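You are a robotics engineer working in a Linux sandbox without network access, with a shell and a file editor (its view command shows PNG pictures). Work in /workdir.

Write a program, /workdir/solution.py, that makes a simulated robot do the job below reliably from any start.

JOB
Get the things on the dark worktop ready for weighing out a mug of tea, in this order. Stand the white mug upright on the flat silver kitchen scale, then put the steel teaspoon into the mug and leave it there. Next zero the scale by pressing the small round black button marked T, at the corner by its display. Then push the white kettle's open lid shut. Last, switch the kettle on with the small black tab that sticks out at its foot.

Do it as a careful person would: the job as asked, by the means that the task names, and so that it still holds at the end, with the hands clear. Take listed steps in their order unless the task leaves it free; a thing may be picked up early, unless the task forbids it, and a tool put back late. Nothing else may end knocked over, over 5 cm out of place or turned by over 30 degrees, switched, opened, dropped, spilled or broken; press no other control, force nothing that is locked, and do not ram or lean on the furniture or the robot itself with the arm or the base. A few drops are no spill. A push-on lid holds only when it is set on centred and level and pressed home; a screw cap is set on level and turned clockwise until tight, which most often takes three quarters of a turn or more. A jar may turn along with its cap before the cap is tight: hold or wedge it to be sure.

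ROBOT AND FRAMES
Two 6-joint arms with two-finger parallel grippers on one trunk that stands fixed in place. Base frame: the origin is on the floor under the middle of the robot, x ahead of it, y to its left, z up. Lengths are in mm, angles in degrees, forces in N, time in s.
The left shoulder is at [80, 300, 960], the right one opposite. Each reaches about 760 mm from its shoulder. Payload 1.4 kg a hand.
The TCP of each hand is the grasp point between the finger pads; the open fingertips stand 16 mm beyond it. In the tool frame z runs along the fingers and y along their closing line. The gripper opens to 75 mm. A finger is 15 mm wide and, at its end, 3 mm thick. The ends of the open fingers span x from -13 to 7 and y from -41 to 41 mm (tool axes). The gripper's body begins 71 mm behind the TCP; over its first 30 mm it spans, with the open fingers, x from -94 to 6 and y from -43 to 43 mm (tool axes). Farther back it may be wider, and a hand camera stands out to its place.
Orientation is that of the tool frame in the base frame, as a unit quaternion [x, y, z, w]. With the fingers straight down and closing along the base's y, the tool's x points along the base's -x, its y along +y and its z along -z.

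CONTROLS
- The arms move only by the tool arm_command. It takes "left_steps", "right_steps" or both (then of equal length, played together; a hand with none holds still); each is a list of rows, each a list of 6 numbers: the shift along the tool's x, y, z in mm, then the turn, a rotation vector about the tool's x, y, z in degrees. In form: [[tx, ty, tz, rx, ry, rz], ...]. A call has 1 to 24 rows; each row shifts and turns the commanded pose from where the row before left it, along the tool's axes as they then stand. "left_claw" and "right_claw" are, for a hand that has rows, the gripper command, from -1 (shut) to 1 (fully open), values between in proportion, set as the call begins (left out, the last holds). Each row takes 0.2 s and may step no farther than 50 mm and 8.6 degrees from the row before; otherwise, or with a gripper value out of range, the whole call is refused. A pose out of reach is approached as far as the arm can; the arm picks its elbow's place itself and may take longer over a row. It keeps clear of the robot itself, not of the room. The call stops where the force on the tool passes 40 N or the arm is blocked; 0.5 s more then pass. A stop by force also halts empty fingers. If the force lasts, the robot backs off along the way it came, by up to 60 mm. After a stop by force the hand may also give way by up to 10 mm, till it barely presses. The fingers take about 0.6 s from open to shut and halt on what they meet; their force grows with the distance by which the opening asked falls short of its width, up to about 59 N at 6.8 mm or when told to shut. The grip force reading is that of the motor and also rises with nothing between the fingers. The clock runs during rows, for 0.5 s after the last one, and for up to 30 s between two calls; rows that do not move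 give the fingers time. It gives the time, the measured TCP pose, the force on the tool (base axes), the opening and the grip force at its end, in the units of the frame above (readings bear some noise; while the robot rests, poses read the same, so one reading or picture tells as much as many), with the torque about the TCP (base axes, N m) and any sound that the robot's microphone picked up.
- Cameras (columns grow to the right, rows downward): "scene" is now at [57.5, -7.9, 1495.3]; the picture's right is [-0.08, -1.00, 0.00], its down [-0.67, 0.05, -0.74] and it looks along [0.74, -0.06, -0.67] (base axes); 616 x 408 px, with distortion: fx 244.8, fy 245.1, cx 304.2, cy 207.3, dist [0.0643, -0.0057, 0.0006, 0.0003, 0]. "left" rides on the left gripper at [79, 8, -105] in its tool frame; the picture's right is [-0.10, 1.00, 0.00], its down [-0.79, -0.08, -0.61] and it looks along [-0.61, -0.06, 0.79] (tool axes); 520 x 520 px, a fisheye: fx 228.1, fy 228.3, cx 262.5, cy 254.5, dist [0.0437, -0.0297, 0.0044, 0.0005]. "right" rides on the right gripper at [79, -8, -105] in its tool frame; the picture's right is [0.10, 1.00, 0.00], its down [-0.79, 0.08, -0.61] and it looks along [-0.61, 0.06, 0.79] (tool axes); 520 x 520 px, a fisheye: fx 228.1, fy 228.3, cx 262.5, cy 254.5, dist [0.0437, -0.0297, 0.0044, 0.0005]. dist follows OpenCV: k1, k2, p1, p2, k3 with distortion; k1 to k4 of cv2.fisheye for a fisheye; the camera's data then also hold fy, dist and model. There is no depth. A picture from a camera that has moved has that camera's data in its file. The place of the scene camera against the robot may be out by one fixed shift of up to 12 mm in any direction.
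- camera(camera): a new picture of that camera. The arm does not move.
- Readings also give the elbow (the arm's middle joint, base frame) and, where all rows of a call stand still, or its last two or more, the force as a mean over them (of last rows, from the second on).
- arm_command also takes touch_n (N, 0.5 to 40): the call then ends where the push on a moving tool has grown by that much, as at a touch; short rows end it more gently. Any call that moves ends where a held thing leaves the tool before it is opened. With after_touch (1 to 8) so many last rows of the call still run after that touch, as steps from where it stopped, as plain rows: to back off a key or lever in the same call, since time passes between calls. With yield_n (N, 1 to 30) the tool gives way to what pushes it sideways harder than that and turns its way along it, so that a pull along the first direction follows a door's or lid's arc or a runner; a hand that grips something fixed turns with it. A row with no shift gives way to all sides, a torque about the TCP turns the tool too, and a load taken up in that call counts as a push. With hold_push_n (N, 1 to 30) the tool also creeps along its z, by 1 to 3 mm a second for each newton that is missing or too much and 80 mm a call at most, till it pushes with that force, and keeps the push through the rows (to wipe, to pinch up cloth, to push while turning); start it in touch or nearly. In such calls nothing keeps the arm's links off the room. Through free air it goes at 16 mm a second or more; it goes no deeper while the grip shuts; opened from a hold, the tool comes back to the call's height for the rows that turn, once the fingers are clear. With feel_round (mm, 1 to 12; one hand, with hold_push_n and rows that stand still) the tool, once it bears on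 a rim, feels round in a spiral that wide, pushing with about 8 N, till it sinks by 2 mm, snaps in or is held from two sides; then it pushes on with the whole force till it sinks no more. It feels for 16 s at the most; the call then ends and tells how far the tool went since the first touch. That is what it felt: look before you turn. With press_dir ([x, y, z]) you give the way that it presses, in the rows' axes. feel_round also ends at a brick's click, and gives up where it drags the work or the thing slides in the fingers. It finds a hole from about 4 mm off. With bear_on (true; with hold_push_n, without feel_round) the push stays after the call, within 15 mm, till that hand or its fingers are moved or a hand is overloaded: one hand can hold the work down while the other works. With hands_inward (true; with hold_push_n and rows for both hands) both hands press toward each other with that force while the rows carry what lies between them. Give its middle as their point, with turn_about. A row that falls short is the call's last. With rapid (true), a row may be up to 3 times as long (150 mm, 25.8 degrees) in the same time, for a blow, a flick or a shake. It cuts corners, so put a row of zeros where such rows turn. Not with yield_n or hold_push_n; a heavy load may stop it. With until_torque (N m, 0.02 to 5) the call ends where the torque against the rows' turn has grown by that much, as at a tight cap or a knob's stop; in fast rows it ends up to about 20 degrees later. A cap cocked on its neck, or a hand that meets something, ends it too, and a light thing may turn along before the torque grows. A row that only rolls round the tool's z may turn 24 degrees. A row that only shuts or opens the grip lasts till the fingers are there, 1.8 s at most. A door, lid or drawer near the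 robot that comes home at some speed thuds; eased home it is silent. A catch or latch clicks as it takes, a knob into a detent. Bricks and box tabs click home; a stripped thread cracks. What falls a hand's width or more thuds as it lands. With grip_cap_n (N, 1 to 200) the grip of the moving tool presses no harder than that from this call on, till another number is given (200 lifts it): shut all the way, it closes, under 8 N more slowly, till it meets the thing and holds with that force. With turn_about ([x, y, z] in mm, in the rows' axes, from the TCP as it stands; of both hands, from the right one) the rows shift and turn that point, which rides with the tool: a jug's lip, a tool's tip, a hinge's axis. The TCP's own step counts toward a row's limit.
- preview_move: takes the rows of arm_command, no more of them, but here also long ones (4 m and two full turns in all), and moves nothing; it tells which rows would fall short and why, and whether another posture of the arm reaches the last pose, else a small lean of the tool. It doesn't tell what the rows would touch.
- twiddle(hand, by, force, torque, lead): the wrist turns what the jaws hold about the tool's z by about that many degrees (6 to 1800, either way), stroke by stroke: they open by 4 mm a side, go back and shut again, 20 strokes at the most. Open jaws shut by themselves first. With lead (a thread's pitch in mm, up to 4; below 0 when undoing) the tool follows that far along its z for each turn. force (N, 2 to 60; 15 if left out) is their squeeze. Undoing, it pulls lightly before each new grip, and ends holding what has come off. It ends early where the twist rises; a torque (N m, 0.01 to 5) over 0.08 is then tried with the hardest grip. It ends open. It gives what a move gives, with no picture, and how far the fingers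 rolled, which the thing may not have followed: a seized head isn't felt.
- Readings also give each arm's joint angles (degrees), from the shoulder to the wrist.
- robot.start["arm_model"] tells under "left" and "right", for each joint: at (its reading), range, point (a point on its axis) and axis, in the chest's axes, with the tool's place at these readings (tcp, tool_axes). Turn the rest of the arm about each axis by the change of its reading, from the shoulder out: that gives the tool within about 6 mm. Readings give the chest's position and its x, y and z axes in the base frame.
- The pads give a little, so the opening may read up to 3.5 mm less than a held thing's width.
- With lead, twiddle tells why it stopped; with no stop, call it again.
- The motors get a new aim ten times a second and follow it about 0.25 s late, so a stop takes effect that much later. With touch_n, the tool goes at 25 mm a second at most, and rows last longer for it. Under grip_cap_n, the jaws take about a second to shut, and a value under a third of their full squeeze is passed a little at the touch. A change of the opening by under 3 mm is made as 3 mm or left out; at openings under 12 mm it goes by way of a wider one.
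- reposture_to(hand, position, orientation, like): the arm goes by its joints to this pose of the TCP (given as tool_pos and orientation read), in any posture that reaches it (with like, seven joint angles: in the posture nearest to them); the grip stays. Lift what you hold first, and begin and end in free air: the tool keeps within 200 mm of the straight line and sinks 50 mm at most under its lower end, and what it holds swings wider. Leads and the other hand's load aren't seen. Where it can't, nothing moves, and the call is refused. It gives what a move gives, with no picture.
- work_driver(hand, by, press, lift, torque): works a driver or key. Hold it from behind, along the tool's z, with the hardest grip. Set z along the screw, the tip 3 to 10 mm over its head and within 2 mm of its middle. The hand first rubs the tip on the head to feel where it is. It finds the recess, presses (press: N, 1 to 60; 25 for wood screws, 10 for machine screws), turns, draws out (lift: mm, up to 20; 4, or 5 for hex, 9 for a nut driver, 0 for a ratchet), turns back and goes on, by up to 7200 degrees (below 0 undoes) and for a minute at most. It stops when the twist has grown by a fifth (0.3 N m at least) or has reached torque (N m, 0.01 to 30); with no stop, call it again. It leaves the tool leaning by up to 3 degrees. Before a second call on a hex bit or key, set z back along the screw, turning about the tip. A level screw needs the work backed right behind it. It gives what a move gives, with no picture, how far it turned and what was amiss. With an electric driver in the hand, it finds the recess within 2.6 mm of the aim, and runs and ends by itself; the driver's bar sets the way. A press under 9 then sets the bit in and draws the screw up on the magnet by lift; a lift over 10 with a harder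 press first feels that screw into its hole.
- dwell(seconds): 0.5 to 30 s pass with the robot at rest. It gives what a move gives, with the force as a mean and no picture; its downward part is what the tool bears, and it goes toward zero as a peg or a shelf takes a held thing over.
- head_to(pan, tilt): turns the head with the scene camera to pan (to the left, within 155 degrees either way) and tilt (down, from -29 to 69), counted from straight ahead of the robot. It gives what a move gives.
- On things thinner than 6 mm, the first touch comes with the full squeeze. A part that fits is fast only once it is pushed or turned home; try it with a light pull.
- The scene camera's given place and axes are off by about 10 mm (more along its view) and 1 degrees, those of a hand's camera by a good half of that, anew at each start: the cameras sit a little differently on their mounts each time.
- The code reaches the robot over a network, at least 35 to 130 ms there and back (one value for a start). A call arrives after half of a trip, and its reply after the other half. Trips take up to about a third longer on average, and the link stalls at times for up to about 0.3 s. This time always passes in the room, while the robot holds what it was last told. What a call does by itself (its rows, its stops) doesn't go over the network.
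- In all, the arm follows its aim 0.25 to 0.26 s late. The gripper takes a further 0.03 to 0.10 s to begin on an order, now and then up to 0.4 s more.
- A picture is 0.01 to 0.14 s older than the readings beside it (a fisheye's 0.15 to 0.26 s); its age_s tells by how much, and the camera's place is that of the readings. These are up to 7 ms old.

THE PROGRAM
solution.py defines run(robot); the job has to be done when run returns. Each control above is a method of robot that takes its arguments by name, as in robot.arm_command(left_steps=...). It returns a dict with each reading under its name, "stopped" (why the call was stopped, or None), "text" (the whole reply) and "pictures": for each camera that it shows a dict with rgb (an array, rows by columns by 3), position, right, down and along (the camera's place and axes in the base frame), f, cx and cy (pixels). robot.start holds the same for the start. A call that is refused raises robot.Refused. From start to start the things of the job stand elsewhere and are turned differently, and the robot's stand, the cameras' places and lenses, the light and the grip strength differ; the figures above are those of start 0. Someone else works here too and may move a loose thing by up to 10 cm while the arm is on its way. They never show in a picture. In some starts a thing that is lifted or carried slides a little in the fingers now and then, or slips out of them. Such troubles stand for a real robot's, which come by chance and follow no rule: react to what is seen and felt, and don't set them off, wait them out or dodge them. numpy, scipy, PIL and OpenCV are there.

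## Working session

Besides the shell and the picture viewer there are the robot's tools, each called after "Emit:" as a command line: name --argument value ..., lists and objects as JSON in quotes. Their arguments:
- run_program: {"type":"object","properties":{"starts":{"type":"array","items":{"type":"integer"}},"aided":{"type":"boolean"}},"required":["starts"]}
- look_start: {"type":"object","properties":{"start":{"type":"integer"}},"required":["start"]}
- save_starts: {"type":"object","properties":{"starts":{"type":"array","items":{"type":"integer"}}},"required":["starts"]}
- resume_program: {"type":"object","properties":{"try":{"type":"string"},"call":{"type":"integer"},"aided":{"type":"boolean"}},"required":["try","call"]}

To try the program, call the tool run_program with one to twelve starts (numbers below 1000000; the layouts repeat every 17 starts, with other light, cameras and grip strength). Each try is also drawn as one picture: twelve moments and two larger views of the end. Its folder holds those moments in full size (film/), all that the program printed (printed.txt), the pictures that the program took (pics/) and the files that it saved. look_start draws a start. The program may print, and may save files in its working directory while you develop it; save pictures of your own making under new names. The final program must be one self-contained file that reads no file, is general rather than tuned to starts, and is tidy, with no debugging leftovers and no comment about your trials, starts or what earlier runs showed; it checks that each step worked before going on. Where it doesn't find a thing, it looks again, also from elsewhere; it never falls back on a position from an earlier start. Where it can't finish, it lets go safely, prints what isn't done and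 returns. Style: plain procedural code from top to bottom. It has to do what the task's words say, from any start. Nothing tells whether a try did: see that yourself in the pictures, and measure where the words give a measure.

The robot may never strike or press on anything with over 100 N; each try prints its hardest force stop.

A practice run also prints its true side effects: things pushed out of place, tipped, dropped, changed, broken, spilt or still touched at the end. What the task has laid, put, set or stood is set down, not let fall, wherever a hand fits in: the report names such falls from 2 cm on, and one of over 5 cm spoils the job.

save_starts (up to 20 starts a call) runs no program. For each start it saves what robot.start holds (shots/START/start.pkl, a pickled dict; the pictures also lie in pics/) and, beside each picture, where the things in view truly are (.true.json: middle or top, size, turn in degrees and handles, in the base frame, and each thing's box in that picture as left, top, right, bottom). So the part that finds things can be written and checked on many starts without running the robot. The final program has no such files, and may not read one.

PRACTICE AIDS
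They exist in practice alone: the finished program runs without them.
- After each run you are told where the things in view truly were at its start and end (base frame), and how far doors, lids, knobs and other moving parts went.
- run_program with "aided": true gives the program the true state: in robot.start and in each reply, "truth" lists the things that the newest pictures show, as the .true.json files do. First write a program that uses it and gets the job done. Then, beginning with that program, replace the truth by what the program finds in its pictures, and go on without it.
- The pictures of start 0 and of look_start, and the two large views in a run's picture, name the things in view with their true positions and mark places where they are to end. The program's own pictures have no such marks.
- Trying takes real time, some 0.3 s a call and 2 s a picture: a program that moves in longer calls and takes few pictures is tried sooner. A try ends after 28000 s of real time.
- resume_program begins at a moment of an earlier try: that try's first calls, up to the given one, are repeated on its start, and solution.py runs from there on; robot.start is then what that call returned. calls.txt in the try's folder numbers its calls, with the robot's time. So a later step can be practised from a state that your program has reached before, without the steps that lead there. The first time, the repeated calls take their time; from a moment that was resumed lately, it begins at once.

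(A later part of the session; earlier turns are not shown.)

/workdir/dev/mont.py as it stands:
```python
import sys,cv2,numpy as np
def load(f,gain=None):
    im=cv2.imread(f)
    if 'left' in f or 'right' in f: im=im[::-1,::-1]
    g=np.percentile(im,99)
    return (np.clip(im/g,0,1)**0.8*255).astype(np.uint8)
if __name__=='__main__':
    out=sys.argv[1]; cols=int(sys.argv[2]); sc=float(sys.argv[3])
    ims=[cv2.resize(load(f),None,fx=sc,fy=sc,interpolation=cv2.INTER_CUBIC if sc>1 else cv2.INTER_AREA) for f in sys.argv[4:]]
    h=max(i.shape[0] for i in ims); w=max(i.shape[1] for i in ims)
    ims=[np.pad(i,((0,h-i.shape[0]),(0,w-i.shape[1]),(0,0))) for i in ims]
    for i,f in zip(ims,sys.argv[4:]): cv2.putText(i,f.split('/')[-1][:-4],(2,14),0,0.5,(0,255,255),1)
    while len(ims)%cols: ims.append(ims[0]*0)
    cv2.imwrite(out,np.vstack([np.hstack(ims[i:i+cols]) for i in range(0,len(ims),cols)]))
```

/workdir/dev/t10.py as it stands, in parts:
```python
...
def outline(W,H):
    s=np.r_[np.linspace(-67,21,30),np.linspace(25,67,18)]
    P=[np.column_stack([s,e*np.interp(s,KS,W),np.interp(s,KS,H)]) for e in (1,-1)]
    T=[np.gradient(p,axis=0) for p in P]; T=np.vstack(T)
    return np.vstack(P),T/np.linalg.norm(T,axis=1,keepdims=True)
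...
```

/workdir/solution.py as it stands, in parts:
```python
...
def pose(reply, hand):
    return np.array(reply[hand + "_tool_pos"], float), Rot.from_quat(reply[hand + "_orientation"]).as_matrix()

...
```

```bash
cd /workdir; mkdir -p dev/old; mv dev/*.py dev/old/; cp dev/old/mont.py dev/; cat > dev/p1.py <<'E'
"""Gets a mug, a teaspoon, a kitchen scale and a kettle ready for weighing out tea.

The hand cameras survey the worktop, whose speckle ties all pictures into one map and shows
where each hand truly is. Every step looks again from close by, acts, and checks its result.
Poses are 4x4 matrices in the base frame; lengths are in mm and angles in degrees.
"""

from types import SimpleNamespace

import cv2
import numpy as np
from scipy import fft
from scipy.optimize import least_squares, minimize
from scipy.spatial import ConvexHull
from scipy.spatial.distance import cdist
from scipy.spatial.transform import Rotation

X, Y, UP = np.eye(3)
SIDE = {"left": 1, "right": -1}
FULL_OPENING = 75.0
FINGERTIP = np.array([7.0, 0.0, 16.0])
JOINT_LOW = np.array([-100, -80, 39.5, -85, -82, -114])
JOINT_HIGH = np.array([100, 110, 160, 85, 82, 114])

MUG_RADIUS, MUG_HEIGHT, MUG_FLOOR, MUG_WALL = 39.0, 95.0, 7.0, 4.0
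SCALE_HALF, SCALE_HEIGHT = np.array([85.0, 110.0]), 18.0
PAN, BUTTON, DISPLAY = np.array([[0.0, 18, 0], [55, -86, 3], [-7, -86, 0]])
SPOON_TIP = np.array([70.0, 0.0, 7.0])


class Stuck(Exception):
    """A step cannot be finished."""


# ---------------------------------------------------------------- geometry

def unit(v):
    return v / np.linalg.norm(v, axis=-1, keepdims=True)


def heading(degrees):
    a = np.radians(degrees)
    return np.stack([np.cos(a), np.sin(a), 0 * a], -1)


def bearing(v):
    return np.degrees(np.arctan2(v[..., 1], v[..., 0]))


def wrap(degrees):
    return (degrees + 180) % 360 - 180


def shift(offset):
    offset = np.asarray(offset, float)
    pose = np.zeros(offset.shape[:-1] + (4, 4)) + np.eye(4)
    pose[..., :3, 3] = offset
    return pose


def turn(axis, degrees):
    """Turn about one of the axes X, Y and UP."""
    a, k = np.radians(degrees), axis.argmax()
    i, j = (k + 1) % 3, (k + 2) % 3
    pose = np.zeros(np.shape(a) + (4, 4)) + np.eye(4)
    pose[..., i, i] = pose[..., j, j] = np.cos(a)
    pose[..., j, i], pose[..., i, j] = np.sin(a), -np.sin(a)
    return pose


def frame(position, axes):
    pose = shift(position)
    pose[..., :3, :3] = axes
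    return pose


def origin(pose):
    return pose[..., :3, 3]


def invert(pose):
    return np.linalg.inv(pose)


def apply(pose, points):
    moved = np.atleast_2d(points) @ pose[..., :3, :3].swapaxes(-1, -2) + pose[..., None, :3, 3]
    return moved[..., 0, :] if np.ndim(points) == 1 else moved


def nudge(pose, change):
    """Shift a pose by change[:3] and turn it about its own origin by change[3:], both in base axes."""
    axes = Rotation.from_rotvec(change[..., 3:], degrees=True).as_matrix() @ pose[..., :3, :3]
    return frame(origin(pose) + change[..., :3], axes)


def gap(a, b):
    """The nudge that takes pose a to pose b."""
    twist = Rotation.from_matrix(b[..., :3, :3] @ a[..., :3, :3].swapaxes(-1, -2))
    return np.concatenate([origin(b) - origin(a), twist.as_rotvec(degrees=True)], -1)


def combinations(*choices):
    return [column.ravel().astype(float) for column in np.meshgrid(*choices, indexing="ij")]


def grid(low, high, step, z):
    x, y = np.meshgrid(np.arange(low[0], high[0], step), np.arange(low[1], high[1], step), indexing="ij")
    return np.dstack([x, y, np.full(x.shape, float(z))])


def around(point, radius, step):
    """Points on a level square about a point, as a list."""
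    return point + grid([-radius] * 2, [radius + step / 2] * 2, step, 0).reshape(-1, 3)


def pointing(yaw, tilt):
    """Fingers leaning from straight down by tilt toward yaw, and closing on a level line."""
    return turn(UP, yaw) @ turn(Y, 180 - np.asarray(tilt))


# ---------------------------------------------------------------- the arms

def shoulder(hand):
    return np.array([60.0, 300.0 * SIDE[hand], 960.0])


def pose_of(hand, joints):
    j = np.moveaxis(joints, -1, 0)
    return (shift(shoulder(hand)) @ turn(UP, j[0]) @ shift(20 * X) @ turn(Y, j[1]) @ shift(264 * UP)
            @ turn(Y, j[2] - 13.76) @ shift(252.2 * UP) @ turn(Y, j[3] + 13.76) @ shift(74 * UP)
            @ turn(X, -j[4]) @ turn(UP, j[5]) @ shift([44.1, 0, 166.3]))


def joints_of(hand, pose):
    x, z = pose[..., :3, 0], pose[..., :3, 2]
    wrist = origin(pose) - 166.3 * z - 44.1 * x - shoulder(hand)
    azimuth = bearing(wrist)
    out, across = heading(azimuth), heading(azimuth + 90)
    pitch = np.arctan2((z * out).sum(-1), z[..., 2]) % (2 * np.pi)
    swing_axis = out * np.cos(pitch)[..., None] - UP * np.sin(pitch)[..., None]
    swing = np.arcsin(np.clip((z * across).sum(-1), -1, 1))
    roll = np.arctan2((np.cross(swing_axis, x) * z).sum(-1), (swing_axis * x).sum(-1))
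    far, high = (wrist * out).sum(-1) - 74 * np.sin(pitch) - 20, wrist[..., 2] - 74 * np.cos(pitch)
    bend = np.arccos(np.clip((far ** 2 + high ** 2 - 264 ** 2 - 252.2 ** 2) / (2 * 264 * 252.2), -1, 1))
    lift = np.arctan2(far, high) - np.arctan2(252.2 * np.sin(bend), 264 + 252.2 * np.cos(bend))
    elbow = bend + np.radians(13.76)
    return np.degrees(np.stack([np.radians(azimuth), lift, elbow, pitch - lift - elbow, swing, roll], -1))


def read_pose(job, hand):
    return frame(job.reply[hand + "_tool_pos"], Rotation.from_quat(job.reply[hand + "_orientation"]).as_matrix())


def true_pose(job, hand):
    """The readings, corrected by the joints' offsets and by what the last picture showed."""
    return nudge(pose_of(hand, joints_of(hand, read_pose(job, hand)) + job.bias[hand]), job.drift[hand])


def as_read(job, hand, pose):
    return pose_of(hand, joints_of(hand, nudge(pose, -job.drift[hand])) - job.bias[hand])


def opening(job, hand):
    return job.reply[hand + "_width"]
E
cat > dev/p2.py <<'E'


# ---------------------------------------------------------------- pictures and the map

def blur(image, sigma):
    return cv2.GaussianBlur(image, (0, 0), sigma)


def project(view, points, place=None):
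    place = view["place"] if place is None else place
    c = (points - origin(place)) @ place[:3, :3]
    r, k = np.hypot(c[..., 0], c[..., 1]) + 1e-9, view["dist"]
    if view["model"] == "fisheye":
        a = np.arctan2(r, c[..., 2])
        q = np.minimum(a, 1.3) ** 2
        a = a * (1 + q * (k[0] + q * (k[1] + q * (k[2] + q * k[3]))))
        x, y = c[..., 0] * a / r, c[..., 1] * a / r
    else:
        z = np.maximum(c[..., 2], r / 2)
        x, y = c[..., 0] / z, c[..., 1] / z
        q = x * x + y * y
        g = 1 + q * (k[0] + q * (k[1] + q * k[4]))
        x, y = (x * g + 2 * k[2] * x * y + k[3] * (q + 2 * x * x), y * g + 2 * k[3] * x * y + k[2] * (q + 2 * y * y))
    return np.stack([view["f"] * x + view["cx"], view["fy"] * y + view["cy"]], -1)


def pixels(image, at, outside=0.0):
    flat = np.float32(at).reshape(-1, at.shape[-2], 2)
    parts = [cv2.remap(image, flat[i:i + 30000], None, cv2.INTER_LINEAR, borderValue=(outside,) * 4)
             for i in range(0, len(flat), 30000)]
    return np.concatenate(parts).reshape(at.shape[:-1] + image.shape[2:])


def shade(view, points, layer="log"):
    """Log brightness (or another layer) at points in space; NaN where the picture doesn't show them."""
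    return pixels(view[layer], project(view, points), np.nan)


def sharpness(view, points):
    """The weight of a view for spots on the worktop, which falls as its pixels there grow coarse."""
    to = points - origin(view["place"])
    far = np.linalg.norm(to, axis=-1)
    return np.minimum(1.5 * view["f"] / far * np.sqrt(np.abs(to[..., 2]) / far), 1.3) ** 4


def grain(image):
    """The direction of the edge at each pixel, as a doubled angle, less that of its neighbourhood."""
    g = np.nan_to_num(cv2.Sobel(image, cv2.CV_32F, 1, 0) + 1j * cv2.Sobel(image, cv2.CV_32F, 0, 1))
    g = g * g / (np.abs(g) ** 2 + 0.3)
    g = np.float32(np.dstack([g.real, g.imag]))
    return blur(g, 0.5) - blur(g, 9)


def new_view(picture, hand, tool, width):
    """A picture with its camera's place, and with the hand's own parts blanked out."""
    axes = np.column_stack([picture["right"], picture["down"], picture["along"]])
    place = frame(picture["position"], Rotation.from_matrix(axes).as_matrix())
    view = dict(picture, hand=hand, place=place, given=place)
    rgb = np.float32(picture["rgb"])
    blank = np.zeros(rgb.shape[:2], np.float32)
    if hand:
        view["joints"], view["mount"] = joints_of(hand, tool), invert(tool) @ place
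        rows, columns = np.indices(blank.shape)
        blank[np.hypot(columns - blank.shape[1] / 2, rows - blank.shape[0] / 2) > 0.485 * len(blank)] = 1
        w = width / 2
        part = np.array([[12, w - 7, 24], [12, w + 10, 22], [12, w + 39, -62], [12, 76, -62], [12, 76, -90],
                         [12, 55, -140], [12, 0, -140], [12, 0, -50], [-40, max(w - 12, 0), -50]])
        for sign in (1, -1):
            cv2.fillPoly(blank, [np.int32(project(view, part * [1, sign, 1], view["mount"]))], 1)
    blank[blank > 0] = np.nan
    view["grey"] = rgb.mean(2)
    view["log"] = blur(np.log(view["grey"] + 4), 0.6) + blank
    view["blue"] = blur(np.log((rgb[..., 2] + 6) / (rgb[..., 0] + 6)), 1.0) + blank
    view["grain"] = grain(view["log"]) + blank[..., None]
    return view


def camera_mount(views):
    """Where the camera truly sits on the hand, from the open fingertips: dark in every picture."""
    brightest = blur(np.max([view["grey"] for view in views], 0), 0.7)
    view, mount = views[0], views[0]["mount"]
    tips, seen = FINGERTIP + np.array([39 * Y, -39 * Y]), []
    for u, v in np.int32(project(view, tips, mount)):
        patch = cv2.resize(brightest[v - 30:v + 50, u - 30:u + 30], None, fx=4, fy=4, interpolation=cv2.INTER_CUBIC)
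        finger = np.percentile(patch[240:], 15)
        beyond = np.percentile(patch[:120], 30)
        for _ in range(3):
            labels = cv2.connectedComponents(np.uint8(patch < (finger + beyond) / 2))[1]
            rows, columns = np.nonzero(labels == np.bincount(labels[-1], labels[-1] > 0).argmax())
            row, column = rows.min(), columns[rows <= rows.min() + 5].mean()
            beyond = np.median(patch[max(row - 12, 0):max(row - 5, 1), max(int(column) - 8, 0):int(column) + 8])
        seen.append([u - 30 + (column - 1.5) / 4, v - 30 + (row - 2) / 4])

    def errors(offset):
        return np.r_[(project(view, tips, shift(offset) @ mount) - seen).ravel(), offset / 10]

    return shift(least_squares(errors, np.zeros(3)).x) @ mount


def find_features(view, top):
    """Speckles of the worktop, found in the picture as it would look from straight above."""
    eye = origin(view["place"])
    step, half = (1.5, 450) if view["hand"] else (2.0, 600)
    points = grid((330, eye[1] - half), (880, eye[1] + half), step, top)
    image = shade(view, points)
    valid = np.isfinite(image) & (np.linalg.norm(points - eye, axis=2) < max(3.3 * (eye[2] - top), 300))
    image = np.nan_to_num(image, nan=np.nanmedian(view["log"]))
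    image = np.uint8(np.clip(128 + 130 * (image - blur(image, 25 / step)), 0, 255))
    sift = cv2.SIFT_create(2500, contrastThreshold=0.02)
    spots = {k.pt: k for k in sift.detect(image, cv2.erode(np.uint8(valid), np.ones((9, 9))))}
    spots = [cv2.KeyPoint(*k.pt, k.size, 0, k.response, k.octave) for k in spots.values() if 3 < k.size * step < 25]
    spots, view["looks"] = sift.compute(image, spots)
    cells = np.array([(k.pt[1] - 0.25, k.pt[0] - 0.25, 0) for k in spots]).reshape(-1, 3)
    view["rays"] = unit(points[0, 0] + step * cells - eye) @ view["place"][:3, :3]


def on_plane(place, rays, z):
    along = rays @ place[:3, :3].T
    return origin(place) + along * (z - place[2, 3]) / np.minimum(along[:, 2:], -0.02)


def shared_rays(a, b, top):
    """The rays along which two views see the same speckles, or None."""
    if min(len(a["rays"]), len(b["rays"])) < 20:
        return None
    pa, pb = (on_plane(view["place"], view["rays"], top)[:, :2] for view in (a, b))
    pairs = cv2.BFMatcher().knnMatch(a["looks"], b["looks"], 2, mask=np.uint8(cdist(pa, pb) < 150), compactResult=True)
    pairs = np.array([(m[0].queryIdx, m[0].trainIdx) for m in pairs if len(m) == 2 and m[0].distance < 0.8 * m[1].distance])
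    if len(pairs) < 20:
        return None
    homography, good = cv2.findHomography(pa[pairs[:, 0]], pb[pairs[:, 1]], cv2.RANSAC, 2.5)
    if homography is None or good.sum() < 16:
        return None
    pairs = pairs[good.ravel() > 0][::1 + good.sum() // 200]
    return a["rays"][pairs[:, 0]], b["rays"][pairs[:, 1]]


def mismatch(place_a, place_b, rays_a, rays_b, top):
    """By how many pixels, roughly, each pair of rays fails to meet on the worktop."""
    a, b = on_plane(place_a, rays_a, top), on_plane(place_b, rays_b, top)
    to_a, to_b = a - origin(place_a), b - origin(place_b)
    far_a, far_b = (np.linalg.norm(to, axis=1, keepdims=True) for to in (to_a, to_b))
    sight = np.where(far_a > far_b, to_a / far_a, to_b / far_b)
    return (a - b - sight * ((a - b) * sight).sum(1, keepdims=True)) * 400 / np.hypot(far_a, far_b)


def build_map(job, views):
    """Fits the views' places, the worktop's height and the joints' offsets; outlines the worktop."""
    links = []
    for i, view in enumerate(views):
        find_features(view, job.top)
        links += [(i, j, rays) for j in range(i) if (rays := shared_rays(view, views[j], job.top))]
    if len(links) < len(views):
        return False
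    places = np.array([view["place"] for view in views])
    members = {hand: [i for i, view in enumerate(views) if view["hand"] == hand] for hand in (*SIDE, None)}

    def unpack(x):
        return job.top + x[0], dict(zip(SIDE, x[1:13].reshape(2, 6))), nudge(places, x[13:].reshape(-1, 6))

    def errors(x):
        top, bias, fitted = unpack(x)
        out = [mismatch(fitted[i], fitted[j], *rays, top) for i, j, rays in links]
        out = [e / (1 + e * e) ** 0.25 for e in out]
        out += [gap(views[i]["given"], fitted[i]) / [10, 10, 10, 1, 1, 1] for i in members[None]]
        for hand in SIDE:
            tools = pose_of(hand, np.array([views[i]["joints"] for i in members[hand]]) + bias[hand])
            out.append(gap(tools, fitted[members[hand]] @ invert(job.mount[hand])) / [2, 2, 2, 0.5, 0.5, 0.5])
            out.append(bias[hand] / [1, 1.5, 1.5, 4, 3, 3])
        return np.concatenate([e.ravel() for e in out])

    job.top, job.bias, fitted = unpack(least_squares(errors, np.zeros(13 + 6 * len(views)), max_nfev=30, ftol=1e-6).x)
    for view, place in zip(views, fitted):
        view["place"] = place
    bare = [on_plane(fitted[i], rays[0], job.top)[np.abs(mismatch(fitted[i], fitted[j], *rays, job.top)).max(1) < 1.5]
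            for i, j, rays in links]
    job.keys, job.edges = views, ConvexHull(np.vstack(bare)[:, :2]).equations
    return True


def inland(job, points):
    """How far points lie inside the worktop's outline."""
    return -(points[..., :2] @ job.edges[:, :2].T + job.edges[:, 2]).max(-1)


def locate(job, view):
    """Corrects a view's place by the speckles it shares with the map."""
    find_features(view, job.top)
    keys = sorted(job.keys, key=lambda key: np.linalg.norm(origin(key["place"]) - origin(view["place"])))[:4]
    links = [(key["place"], rays) for key in keys if (rays := shared_rays(view, key, job.top))]
    if sum(len(rays[0]) for _, rays in links) < 40:
        return False

    def errors(change):
        place = nudge(view["place"], change)
        return np.concatenate([mismatch(place, other, *rays, job.top).ravel() for other, rays in links]
                              + [change / [5, 5, 5, 1.5, 1.5, 1.5]])

    view["place"] = nudge(view["place"], least_squares(errors, np.zeros(6), loss="soft_l1").x)
    return True


def look(job, hand):
    """A picture from a hand (or, with None, the head) at rest, placed in the map if there is one."""
    job.reply = job.robot.dwell(seconds=0.6)
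    picture = job.robot.camera(camera=hand or "scene")["pictures"][hand or "scene"]
    if not hand:
        view = new_view(picture, None, None, 0)
        if job.keys:
            view["place"] = job.keys[0]["place"]
        return view
    view = new_view(picture, hand, read_pose(job, hand), opening(job, hand))
    if job.keys:
        view["place"] = true_pose(job, hand) @ job.mount[hand]
        if locate(job, view):
            job.drift[hand] = gap(pose_of(hand, view["joints"] + job.bias[hand]), view["place"] @ invert(job.mount[hand]))
    return view
E
cat > dev/p3.py <<'E'


# ---------------------------------------------------------------- finding the things

MUG_SHAPE = ((37.0, 5.0), (39.5, 95.5))
KETTLE_SHAPE = ((78.5, 32.0), (70.0, 125.0))


def nearness(view, points):
    return np.minimum(1, 300 / np.linalg.norm(points - origin(view["place"]), axis=-1)) ** 2


def contrast(view, points, outward):
    """How much brighter it is inside an outline than outside, from -1 to 1; NaN where unseen."""
    return np.tanh((shade(view, points - outward) - shade(view, points + outward)) / 0.5)


def round_score(views, feet, shape, reach, rim):
    """How well a white, round body with these (radius, height) ends fits at each of the feet."""
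    (r0, z0), (r1, z1) = shape
    side, arc = np.linspace(0.05, 0.95, 8), np.linspace(-0.85, 0.85, 10)
    level = np.r_[side, side, 0 * arc, [1] * 10 * rim]
    rise = np.r_[0 * side, 0 * side, -np.cos(arc * 1.5), np.tile(np.cos(arc * 1.5), rim)][:, None]
    total, weight = 0, 0
    for view in views:
        to = origin(view["place"]) - feet
        far = np.hypot(to[:, :1], to[:, 1:2])
        edge = np.degrees(np.arccos(r0 / np.maximum(far, r0)))
        angles = np.hstack([edge + 0 * side, -edge + 0 * side, edge * arc] + [180 + edge * arc] * rim)
        radial = heading(bearing(to)[:, None] + angles)
        points = feet[:, None] + radial * (r0 + (r1 - r0) * level)[:, None] + UP * (z0 + (z1 - z0) * level)[:, None]
        fit = contrast(view, points, unit(radial + UP * rise) * np.maximum(reach, far / 230)[..., None])
        near = nearness(view, feet)
        total = total + near * np.nan_to_num(fit).mean(1)
        weight = weight + near * (0.3 + 0.7 * np.isfinite(fit).mean(1))
    return total / weight


def find_round(views, feet, shape, rim):
    found = []
    score = round_score(views, feet, shape, 5.0, rim)
    for _ in range(3):
        foot = feet[score.argmax()]
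        score[np.linalg.norm(feet - foot, axis=1) < 30] = -1
        for step, reach in ((2.0, 3.0), (0.5, 1.5)):
            near = around(foot, 4 * step, step)
            foot = near[round_score(views, near, shape, reach, rim).argmax()]
        found.append((round_score(views, foot[None], shape, 3.0, rim)[0], foot))
    return max(found, key=lambda entry: entry[0])


def swung(view, foot, yaws, profile, half_width):
    """A bar with a (radius, height) profile at each yaw about a foot: its points and those beside it."""
    points = foot + heading(yaws)[:, None] * profile[:, :1] + UP * profile[:, 1:]
    beside = half_width * unit(np.cross(np.gradient(points, axis=1), points - origin(view["place"])))
    return points, shade(view, points), shade(view, points + beside), shade(view, points - beside)


def mug_handle(views, foot):
    yaws, arc = np.arange(0, 360, 4.0), np.radians(np.linspace(-70, 70, 12))
    profile, total = np.column_stack([42 + 30 * np.cos(arc), 54 + 29 * np.sin(arc)]), 0
    for view in views:
        points, here, one, other = swung(view, foot, yaws, profile, 11)
        body = shade(view, foot + 25 * heading(yaws) + 40 * UP)
        if np.isfinite(body).any():
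            score = np.tanh((here - np.fmin(one, other)) / 0.4) - 1.5 * np.clip((np.nanmedian(body) - here - 0.25) / 0.4, 0, 1)
            eye = origin(view["place"])
            beside_body = np.abs(np.cross(unit((points - eye) * [1, 1, 0]), foot - eye)[..., 2]) > MUG_RADIUS + 3
            total = total + nearness(view, foot) * (np.nan_to_num(score) * beside_body).mean(1)
    return yaws[np.argmax(total)]


def find_mug(job, views, feet):
    feet = feet[(inland(job, feet) > -20) & (np.linalg.norm((feet - origin(job.kettle))[:, :2], axis=1) > 115)]
    score, foot = find_round(views, feet, MUG_SHAPE, 1)
    return (shift(foot) @ turn(UP, mug_handle(views, foot))) if score > 0.25 else None


def find_kettle(views, feet):
    """The kettle's pose, with its x toward the handle."""
    score, foot = find_round(views, feet, KETTLE_SHAPE, 0)
    yaws, total = np.arange(0, 360, 2.0), 0
    profile = np.array([[85, 196], [100, 196], [115, 190]] + [[127, z] for z in range(175, 80, -15)] + [[115, 62], [100, 58]])
    for view in views:
        _, here, one, other = swung(view, foot, yaws, profile, 18)
        total = total + np.nan_to_num(np.tanh(((one + other) / 2 - here) / 0.7)).mean(1)
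    return shift(foot) @ turn(UP, yaws[np.argmax(total)]) if score > 0.3 else None


def find_button(views, guess, within):
    ring, spots = heading(np.arange(0, 360, 15.0)), around(guess, within, 0.7)
    score = -np.mean([np.nan_to_num(contrast(view, spots[:, None] + 10 * ring - UP, 2 * ring)).mean(1) for view in views], 0)
    return score.max(), spots[score >= score.max() - 0.02].mean(0)


def find_scale(views, low, high, z):
    """The pose of the scale's top: a plain bright oblong with a black button at one corner."""
    points = grid(low, high, 4.0, z)
    layers = np.array([np.where(sharpness(view, points) > 0.002, shade(view, points), np.nan) for view in views])
    layers -= np.array([np.nanmedian(view["log"]) for view in views])[:, None, None]
    mean = np.float32(np.nansum(layers, 0) / np.maximum(np.isfinite(layers).sum(0), 1))
    plain = np.clip(mean / 0.4, -1, 1) - 2 * np.clip(np.sqrt(blur((mean - blur(mean, 1.5)) ** 2, 1)) / 0.08, 0, 1)
    cells, rough = grid((-168, -168), (169, 169), 4.0, 0), []
    for yaw in range(0, 180, 5):
        out = (np.abs(apply(turn(UP, -yaw), cells))[..., :2] - SCALE_HALF).max(2)
        inside, ring = (out < -5) & (out > -40), (out > 5) & (out < 25)
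        score = cv2.filter2D(plain, -1, np.float32(inside / inside.sum() - ring / ring.sum()))
        rough.append((score.max(), *points.reshape(-1, 3)[score.argmax(), :2], yaw))
    _, x, y, yaw = max(rough)
    return fit_scale(sorted(views, key=lambda view: -sharpness(view, np.array([x, y, z])))[:3], shift([x, y, z]) @ turn(UP, yaw))


def fit_scale(views, guess):
    s = np.linspace(-0.8, 0.8, 16)
    edge = np.vstack([np.column_stack(side) for e in (-1, 1) for side in ((s, 0 * s + e, 0 * s), (0 * s + e, s, 0 * s))])
    points, outward = edge * [*SCALE_HALF, 0], np.trunc(edge)

    def moved(change):
        return guess @ shift([*change[:2], 0]) @ turn(UP, change[2] / 2)

    def misfit(change, reach):
        pose = moved(change)
        return -np.mean([np.nan_to_num(contrast(view, apply(pose, points), reach * outward @ pose[:3, :3].T)) for view in views])

    change = np.zeros(3)
    for reach in (6.0, 3.0, 1.5):
        simplex = change + reach * np.vstack([np.zeros(3), np.eye(3)])
        change = minimize(misfit, change, (reach,), method="Nelder-Mead", options=dict(initial_simplex=simplex, xatol=0.1)).x
    ends = [(*find_button(views, apply(pose, BUTTON), 12), pose) for pose in moved(change) @ turn(UP, np.array([0, 180]))]
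    score, button, pose = max(ends, key=lambda end: end[0])
    return shift(button - apply(pose, BUTTON)) @ pose if min(score, -misfit(change, 3.0)) > 0.25 else None
E
cat > dev/p4.py <<'E'


# ---------------------------------------------------------------- moving

FAST, GENTLE, SLOW = (35.0, 7.0), (14.0, 3.0), (5.0, 1.5)
STILL = [[0.0] * 6]


def hand_points(width):
    """Points on the fingers, the gripper's body, the wrist and the camera, in the tool frame."""
    w = width / 2
    half = [[7, w + 2, 16], [-3, w + 2, 16], [7, w + 14, -20], [-35, w + 10, -20], [7, w + 36, -48], [-65, w + 25, -45],
            [-100, w + 10, -58], [6, 60, -78], [-45, 60, -78], [-94, 55, -78], [6, 0, -78], [-94, 40, -110],
            [-10, 30, -150], [-80, 30, -150], [-10, 30, -220], [-80, 30, -220],
            [45, 12, -124], [86, 20, -106], [100, 20, -121], [86, 20, -136]]
    return np.vstack([half, np.multiply(half, [1, -1, 1])])


def posts(pose, parts):
    """Upright cylinders (x, y, radius, top), given as (reach, yaw, radius, height) about a thing."""
    return [(*apply(pose, reach * heading(yaw))[:2], radius, pose[2, 3] + height) for reach, yaw, radius, height in parts]


def clearance(job, points, ignore=()):
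    """The least distance from each set of points to the worktop and to what stands on it."""
    standing = []
    if job.kettle is not None:
        standing += posts(job.kettle, [(0, 0, 92, 30), (0, 0, 80, 218), (112, 0, 25, 205), (85, 180, 25, 218), (108, -60, 18, 46)])
        if not job.lid_shut:
            standing += posts(job.kettle, [(62, 0, 60, 335)])
    if job.mug is not None and "mug" not in ignore:
        standing += posts(job.mug, [(0, 0, 40, MUG_HEIGHT), (60, 0, 18, 90)] + [(0, 0, 60, 145)] * job.spoon_in)
    if job.spoon is not None and "spoon" not in ignore and not job.spoon_in:
        standing += posts(job.spoon, [(45, 0, 24, 14), (10, 0, 12, 14), (-20, 0, 14, 10), (-55, 0, 16, 8)])
    z = points[..., 2]
    least = z - (-np.inf if "top" in ignore else job.top)
    for x, y, radius, top in standing:
        least = np.minimum(least, np.maximum(np.hypot(points[..., 0] - x, points[..., 1] - y) - radius, z - top))
    if job.scale is not None and "scale" not in ignore:
        least = np.minimum(least, (np.abs(apply(invert(job.scale), points) + 50 * UP) - [*SCALE_HALF, 50]).max(-1))
    return least.min(-1)


def strain(job, hand, poses):
    """0 for poses well within an arm's range, up to 1 for each joint near a limit, infinite beyond."""
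    joints = joints_of(hand, poses) - job.bias[hand]
    spare = np.minimum(joints - JOINT_LOW, JOINT_HIGH - joints)
    return np.where(spare.min(-1) < 0, np.inf, (np.maximum(1 - spare / 14, 0) ** 2).sum(-1))


def crowding(job, costs, poses, points, margin, ignore=()):
    """Adds to the costs of poses for how near their points come to anything."""
    costs, possible = costs.copy(), np.isfinite(costs)
    free = clearance(job, apply(poses[possible], points), ignore)
    costs[possible] += np.where(free < margin, np.inf, np.maximum(1 - (free - margin) / 20, 0) ** 2)
    return costs


def line(start, goal):
    return nudge(start, np.linspace(0, 1, 25)[:, None] * gap(start, goal))


def sweep(hand, stations):
    """Poses along even turns of the joints through these sets of joint angles."""
    return pose_of(hand, np.vstack([np.linspace(a, b, 25) for a, b in zip(stations, stations[1:])]))


def rows_along(path, speed):
    """Rows for arm_command that ease in and out along a path of poses, in calls that fit."""
    steps = gap(path[:-1], path[1:])
    effort = np.maximum(np.linalg.norm(steps[:, :3], axis=1) / speed[0], np.linalg.norm(steps[:, 3:], axis=1) / speed[1])
    effort = np.r_[0, np.cumsum(effort + 1e-6)]
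    calls = int(effort[-1] // 17) + 1
    count = int(effort[-1] / calls + 4)
    pace = np.minimum(np.minimum(np.arange(count), np.arange(count)[::-1]) + 1, 3)
    at = np.interp(np.r_[0, np.cumsum(np.tile(pace, calls))] * effort[-1] / pace.sum() / calls, effort, np.arange(len(path)))
    index = np.minimum(at.astype(int), len(steps) - 1)
    poses = nudge(path[index], steps[index] * (at - index)[:, None])
    return gap(np.eye(4), invert(poses[:-1]) @ poses[1:]).reshape(calls, count, 6).tolist()


def command(job, hand, rows, width=None, **options):
    if width is not None:
        options[hand + "_claw"] = 2 * width / FULL_OPENING - 1
    job.reply = job.robot.arm_command(**{hand + "_steps": rows}, **options)
    return not job.reply["stopped"]


def follow(job, hand, path, speed, **options):
    """Moves along a path that begins where the hand is; tells whether nothing stopped it."""
    return all(command(job, hand, rows + STILL, **options) for rows in rows_along(as_read(job, hand, path), speed))


def move(job, hand, goal, speed=GENTLE, **options):
    return follow(job, hand, line(true_pose(job, hand), goal), speed, **options)


def settle(job, hand, goal, within=2.0):
    """The soft joints stop short of their aim, so the rest of the way is asked for again."""
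    for _ in range(5):
        miss = gap(true_pose(job, hand), goal)
        if np.linalg.norm(miss[:3]) < within and np.linalg.norm(miss[3:]) < within:
            break
        move(job, hand, nudge(goal, -0.2 * miss))


def set_fingers(job, hand, width, **options):
    command(job, hand, STILL * 5, width, **options)


def travel(job, hand, goal, load=None, ignore=()):
    """Swings the arm to a pose by the shortest of several ways that keeps clear of everything."""
    start = true_pose(job, hand)
    points = hand_points(opening(job, hand))
    points = points if load is None else np.vstack([points, load])
    ends = np.array([start, goal])
    need = min(25, clearance(job, apply(ends, points), ignore).min() - 3)
    first, last = joints_of(hand, ends)
    ways = []
    for rise, back in ((0, 0), (40, 0), (40, 60), (90, 40), (90, 120), (150, 80), (150, 180), (220, 200)):
        raised = shift(rise * UP - back * unit((origin(ends) - shoulder(hand)) * [1, 1, 0])) @ ends
        between = np.clip(joints_of(hand, raised) - job.bias[hand], JOINT_LOW, JOINT_HIGH) + job.bias[hand]
        path = sweep(hand, [first, *between, last] if rise else [first, last])
        ways.append((min(clearance(job, apply(path, points), ignore).min(), need), path))
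    free, path = max(ways, key=lambda way: way[0])
    if free < min(need, 5):
        raise Stuck("there is no free way for the %s arm" % hand)
    job.drift[hand] = np.zeros(6)
    if not follow(job, hand, path, FAST if load is None else GENTLE):
        raise Stuck("the %s arm met something on its way" % hand)


def park(job, hand):
    travel(job, hand, shift([300, 480 * SIDE[hand], job.top + 150]) @ pointing(25 * SIDE[hand], 30))


def steepest(job, hand, point, least_tilt):
    """The pose at a point, heading away from the shoulder, that looks down as far as the arm allows."""
    poses = shift(point) @ pointing(bearing(point - shoulder(hand)), np.arange(least_tilt, 80.0, 4))
    return poses[np.isfinite(strain(job, hand, poses)).argmax()]


def survey(job, forward, height, sideways):
    """Pictures of the whole worktop, from the head and from three places with each hand."""
    for hand in SIDE:
        park(job, hand)
    views = [look(job, None)]
    for hand, stations in (("left", (330, 180, 30)), ("right", (-430, -260, -90))):
        for y in stations:
            travel(job, hand, steepest(job, hand, np.array([forward, y + sideways, job.top + height]), 28))
            views.append(look(job, hand))
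        park(job, hand)
    return views


def begin(robot):
    job = SimpleNamespace(robot=robot, reply=robot.start, top=905.0, keys=[], edges=None, mount={},
                          bias={hand: np.zeros(6) for hand in SIDE}, drift={hand: np.zeros(6) for hand in SIDE},
                          kettle=None, scale=None, mug=None, spoon=None, spoon_in=False, lid_shut=False)
    for hand in SIDE:
        move(job, hand, shift([-30, 0, 95]) @ true_pose(job, hand), FAST)
    job.reply = robot.head_to(pan=-10, tilt=45)
    return job
E
cat > dev/e6.py <<'E'


def run(robot):
    import pickle, time
    T = {t["name"]: t for t in robot.start["truth"]}
    job = begin(robot)
    views = survey(job, 470, 180, 0)
    job.mount = {hand: camera_mount([v for v in views if v["hand"] == hand]) for hand in SIDE}
    t0 = time.time()
    ok = build_map(job, views) and build_map(job, views)
    feet = grid((380, -620), (880, 300), 7.0, job.top).reshape(-1, 3)
    job.kettle = find_kettle(views, feet)
    job.mug = find_mug(job, views, feet)
    job.scale = find_scale(views, (330, -600), (900, 560), job.top + SCALE_HEIGHT)
    def show(n, p, c, yaw):
        print(n, None if p is None else (np.round(origin(p) - c)[:2].tolist(), round(float(wrap(bearing(p[:3, 0]) - yaw)))), end=" ")
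    print(ok, "top %.1f %.0fs" % (job.top, time.time() - t0), end=" ")
    m = np.array(T["mug"]["centre"]) - 19 * heading(T["mug"]["yaw"]); m[2] = job.top
    show("kettle", job.kettle, np.array(T["kettle lid"]["pivot"]) + [0, 62, 0], -90)
    show("mug", job.mug, m, T["mug"]["yaw"])
    show("scale", job.scale, T["kitchen scale"]["centre"], 180)
    for v in views: v["tag"] = "survey"
    if job.mug is None: job.mug = shift(m) @ turn(UP, T["mug"]["yaw"])
    def snap(h, tag):
        v = look(job, h); v["tag"] = tag; v["drift"] = job.drift[h].copy(); v["width"] = opening(job, h); views.append(v)
    if job.kettle is not None:
        s = np.array(T["teaspoon"]["centre"]); s[2] = job.top
        for h in ("right", "left"):
            for height, tag in ((135, "high"), (60, "low")):
                dx, dy, yaw, tilt = combinations([-60, -30, 0], [-30, 0, 30], np.arange(-90, 91, 15), [15, 25, 35, 45, 55])
                poses = shift(s + np.column_stack([dx, dy, 0 * dx + height])) @ pointing(yaw, tilt)
                cost = strain(job, h, poses) + tilt / 30 + np.hypot(dx, dy) / 60 + np.random.rand(len(dx)) * 0.6
                cost = crowding(job, cost, poses, hand_points(75), 20)
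                if np.isfinite(cost.min()):
                    try:
                        travel(job, h, poses[cost.argmin()]); e = gap(true_pose(job, h), poses[cost.argmin()]); snap(h, tag); views[-1]["miss"] = e
                    except Stuck as e: print(e)
            if h == "right":
                u = bearing(m - shoulder(h))
                p = shift(origin(job.mug) + 37 * heading(u + 90) + 85 * UP) @ pointing(u, 50) @ shift(-70 * UP)
                travel(job, h, p); snap(h, "mug")
            park(job, h)
    keep = ("rgb", "hand", "place", "given", "joints", "mount", "f", "fy", "cx", "cy", "dist", "model", "tag", "drift", "miss", "width", "position", "right", "down", "along")
    job.robot = job.keys = job.reply = None
    pickle.dump((job, [{k: v[k] for k in keep if k in v} for v in views], T), open("data.pkl", "wb"))
E
cat dev/p[1-4].py dev/e6.py > solution.py; python3 - <<'E'
exec(open('solution.py').read())
import pickle
d=pickle.load(open('shots/0/start.pkl','rb'))
job=SimpleNamespace(reply=d,bias={h:np.zeros(6) for h in SIDE},drift={h:np.zeros(6) for h in SIDE})
for h in SIDE:
    p=read_pose(job,h); j=joints_of(h,p); print(j,d[h+'_joint angles'],gap(p,pose_of(h,j)).round(3))
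r=rows_along(line(p,shift([300,100,0])@p@turn(UP,40)),FAST); print(np.round(r,1))
r=rows_along(line(p,shift([1,0,0])@p),SLOW); print(np.round(r,1))
E
```

```text
[4.90229783e-02 2.62788589e+01 9.22096401e+01 6.15105193e+01
 3.43771557e-01 2.78208736e-01] [0.0, 26.3, 0.0, 92.3, 61.5, 90.4, -0.2] [-0.  0.  0. -0. -0. -0.]
[-44.61048574  26.22133198  92.04967738  60.76461274  -0.8196972
 -44.27361077] [-44.6, 26.1, 0.0, 92.1, 60.7, 90.8, -44.3] [-0.  0.  0.  0.  0.  0.]
[[[ -9.1   3.1  -0.    0.   -0.    1.2]
  [-18.    6.6  -0.1   0.   -0.    2.4]
  [-26.6  11.   -0.1   0.   -0.    3.6]
  [-25.8  12.6  -0.1   0.    0.    3.6]
  [-25.   14.2  -0.1   0.   -0.    3.6]
  [-24.   15.8  -0.1   0.    0.    3.6]
  [-23.   17.3  -0.1  -0.   -0.    3.6]
  [-21.8  18.7  -0.1   0.    0.    3.6]
  [-20.6  20.1  -0.1   0.   -0.    3.6]
  [-19.3  21.3  -0.1   0.   -0.    3.6]
  [-17.9  22.5  -0.1   0.    0.    3.6]
  [-11.   15.7  -0.1  -0.   -0.    2.4]
  [ -5.1   8.1  -0.    0.    0.    1.2]]]
[[[-0.2  0.   0.   0.  -0.   0. ]
  [-0.3  0.   0.   0.  -0.   0. ]
  [-0.3  0.   0.   0.  -0.   0. ]
  [-0.2  0.   0.   0.  -0.   0. ]]]
```

Emit:
run_program --starts '[34,38]' --aided true

```text
start 34: the program ran to its end; ended at 91 s after 46 calls; force stops 0; side effects: none; picture: runs/007_start34/film.png
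truly, at the start (base frame, mm): mug middle [614.0, -355.0, 957.0], turned 142.0 degrees; kitchen scale pan top [637.0, 192.0, 928.0], turned 180.0 degrees; teaspoon middle [599.0, -126.0, 917.0], turned -134.0 degrees; tea mug top [628.0, -366.0, 917.0], turned 142.0 degrees; kitchen scale tare button middle [582.0, 296.0, 929.0], slid to -0.0 (shut 0.0, open 2.0); kettle lid middle [763.0, -155.0, 1182.0], turned to 82.0 degrees (shut 0.0, open 82.0); kettle switch middle [665.0, -157.0, 948.0], turned to 0.0 degrees (shut 0.0, open 14.0); kitchen scale middle [637.0, 210.0, 919.0], turned 180.0 degrees
truly, at the end (base frame, mm): mug middle [614.0, -355.0, 957.0], turned 142.0 degrees; kitchen scale pan top [637.0, 192.0, 928.0], turned 180.0 degrees; teaspoon middle [561.0, -81.0, 917.0], turned -136.0 degrees; tea mug top [628.0, -366.0, 917.0], turned 142.0 degrees; kitchen scale tare button middle [582.0, 296.0, 929.0], slid to -0.0 (shut 0.0, open 2.0); kettle lid middle [763.0, -155.0, 1182.0], turned to 82.0 degrees (shut 0.0, open 82.0); kettle switch middle [665.0, -157.0, 948.0], turned to 0.0 degrees (shut 0.0, open 14.0)
truly, parts that move: kitchen scale tare button slides from 0 (shut) to 2 (open) mm: -0 at the start, -0 to -0 on the way, -0 at the end; kettle lid turns from 0 (shut) to 82 (open) degrees: 82 at the start, 82 to 82 on the way, 82 at the end; kettle switch turns from 0 (shut) to 14 (open) degrees: 0 at the start, 0 to 0 on the way, 0 at the end; top sink counter drawer slides from 0 (shut) to 475 (open) mm: 0 at the start, 0 to 0 on the way, 0 at the end; dial turns from 0 (shut) to 355 (open) degrees: 0 at the start, 0 to 0 on the way, 0 at the end; second sink counter drawer slides from 0 (shut) to 475 (open) mm: 0 at the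 start, 0 to 0 on the way, 0 at the end
True top 908.9 10s kettle ([16.0, 14.0], -2) mug ([20.0, 13.0], -6) scale ([13.0, 11.0], 1)

start 38: the program ran to its end; ended at 91 s after 46 calls; force stops 0; side effects: none; picture: runs/007_start38/film.png
truly, at the start (base frame, mm): mug middle [554.0, -186.0, 957.0], turned -5.0 degrees; kitchen scale pan top [637.0, 192.0, 928.0], turned 180.0 degrees; teaspoon middle [640.0, -45.0, 917.0], turned 90.0 degrees; kitchen scale tare button middle [582.0, 296.0, 929.0], slid to -0.0 (shut 0.0, open 2.0); kettle lid middle [763.0, -155.0, 1182.0], turned to 82.0 degrees (shut 0.0, open 82.0); kettle switch middle [665.0, -157.0, 948.0], turned to 0.0 degrees (shut 0.0, open 14.0); kitchen scale middle [637.0, 210.0, 919.0], turned 180.0 degrees; kitchen timer middle [750.0, -330.0, 927.0], turned -90.0 degrees; dial middle [750.0, -330.0, 958.0], turned to 0.0 degrees (shut 0.0, open 355.0); top sink counter drawer middle [719.0, -89.0, 787.0], slid to 0.0 (shut 0.0, open 475.0); kettle base middle [762.0, -102.0, 921.0], turned -90.0 degrees; kettle middle [762.0, -133.0, 1024.0], turned -90.0 degrees
truly, at the end (base frame, mm): mug middle [554.0, -186.0, 957.0], turned -5.0 degrees; kitchen scale pan top [637.0, 192.0, 928.0], turned 180.0 degrees; teaspoon middle [640.0, -45.0, 917.0], turned 90.0 degrees; tea mug top [536.0, -184.0, 917.0], turned -5.0 degrees; kitchen scale tare button middle [582.0, 296.0, 929.0], slid to -0.0 (shut 0.0, open 2.0); kettle lid middle [763.0, -155.0, 1182.0], turned to 82.0 degrees (shut 0.0, open 82.0); kettle switch middle [665.0, -157.0, 948.0], turned to 0.0 degrees (shut 0.0, open 14.0)
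truly, parts that move: kitchen scale tare button slides from 0 (shut) to 2 (open) mm: -0 at the start, -0 to -0 on the way, -0 at the end; kettle lid turns from 0 (shut) to 82 (open) degrees: 82 at the start, 82 to 82 on the way, 82 at the end; kettle switch turns from 0 (shut) to 14 (open) degrees: 0 at the start, 0 to 0 on the way, 0 at the end; dial turns from 0 (shut) to 355 (open) degrees: 0 at the start, 0 to 0 on the way, 0 at the end; top sink counter drawer slides from 0 (shut) to 475 (open) mm: 0 at the start, 0 to 0 on the way, 0 at the end; second sink counter drawer slides from 0 (shut) to 475 (open) mm: 0 at the start, 0 to 0 on the way, 0 at the end
True top 909.5 9s kettle ([4.0, -4.0], -2) mug ([5.0, -2.0], 5) scale ([6.0, -5.0], 0)
```

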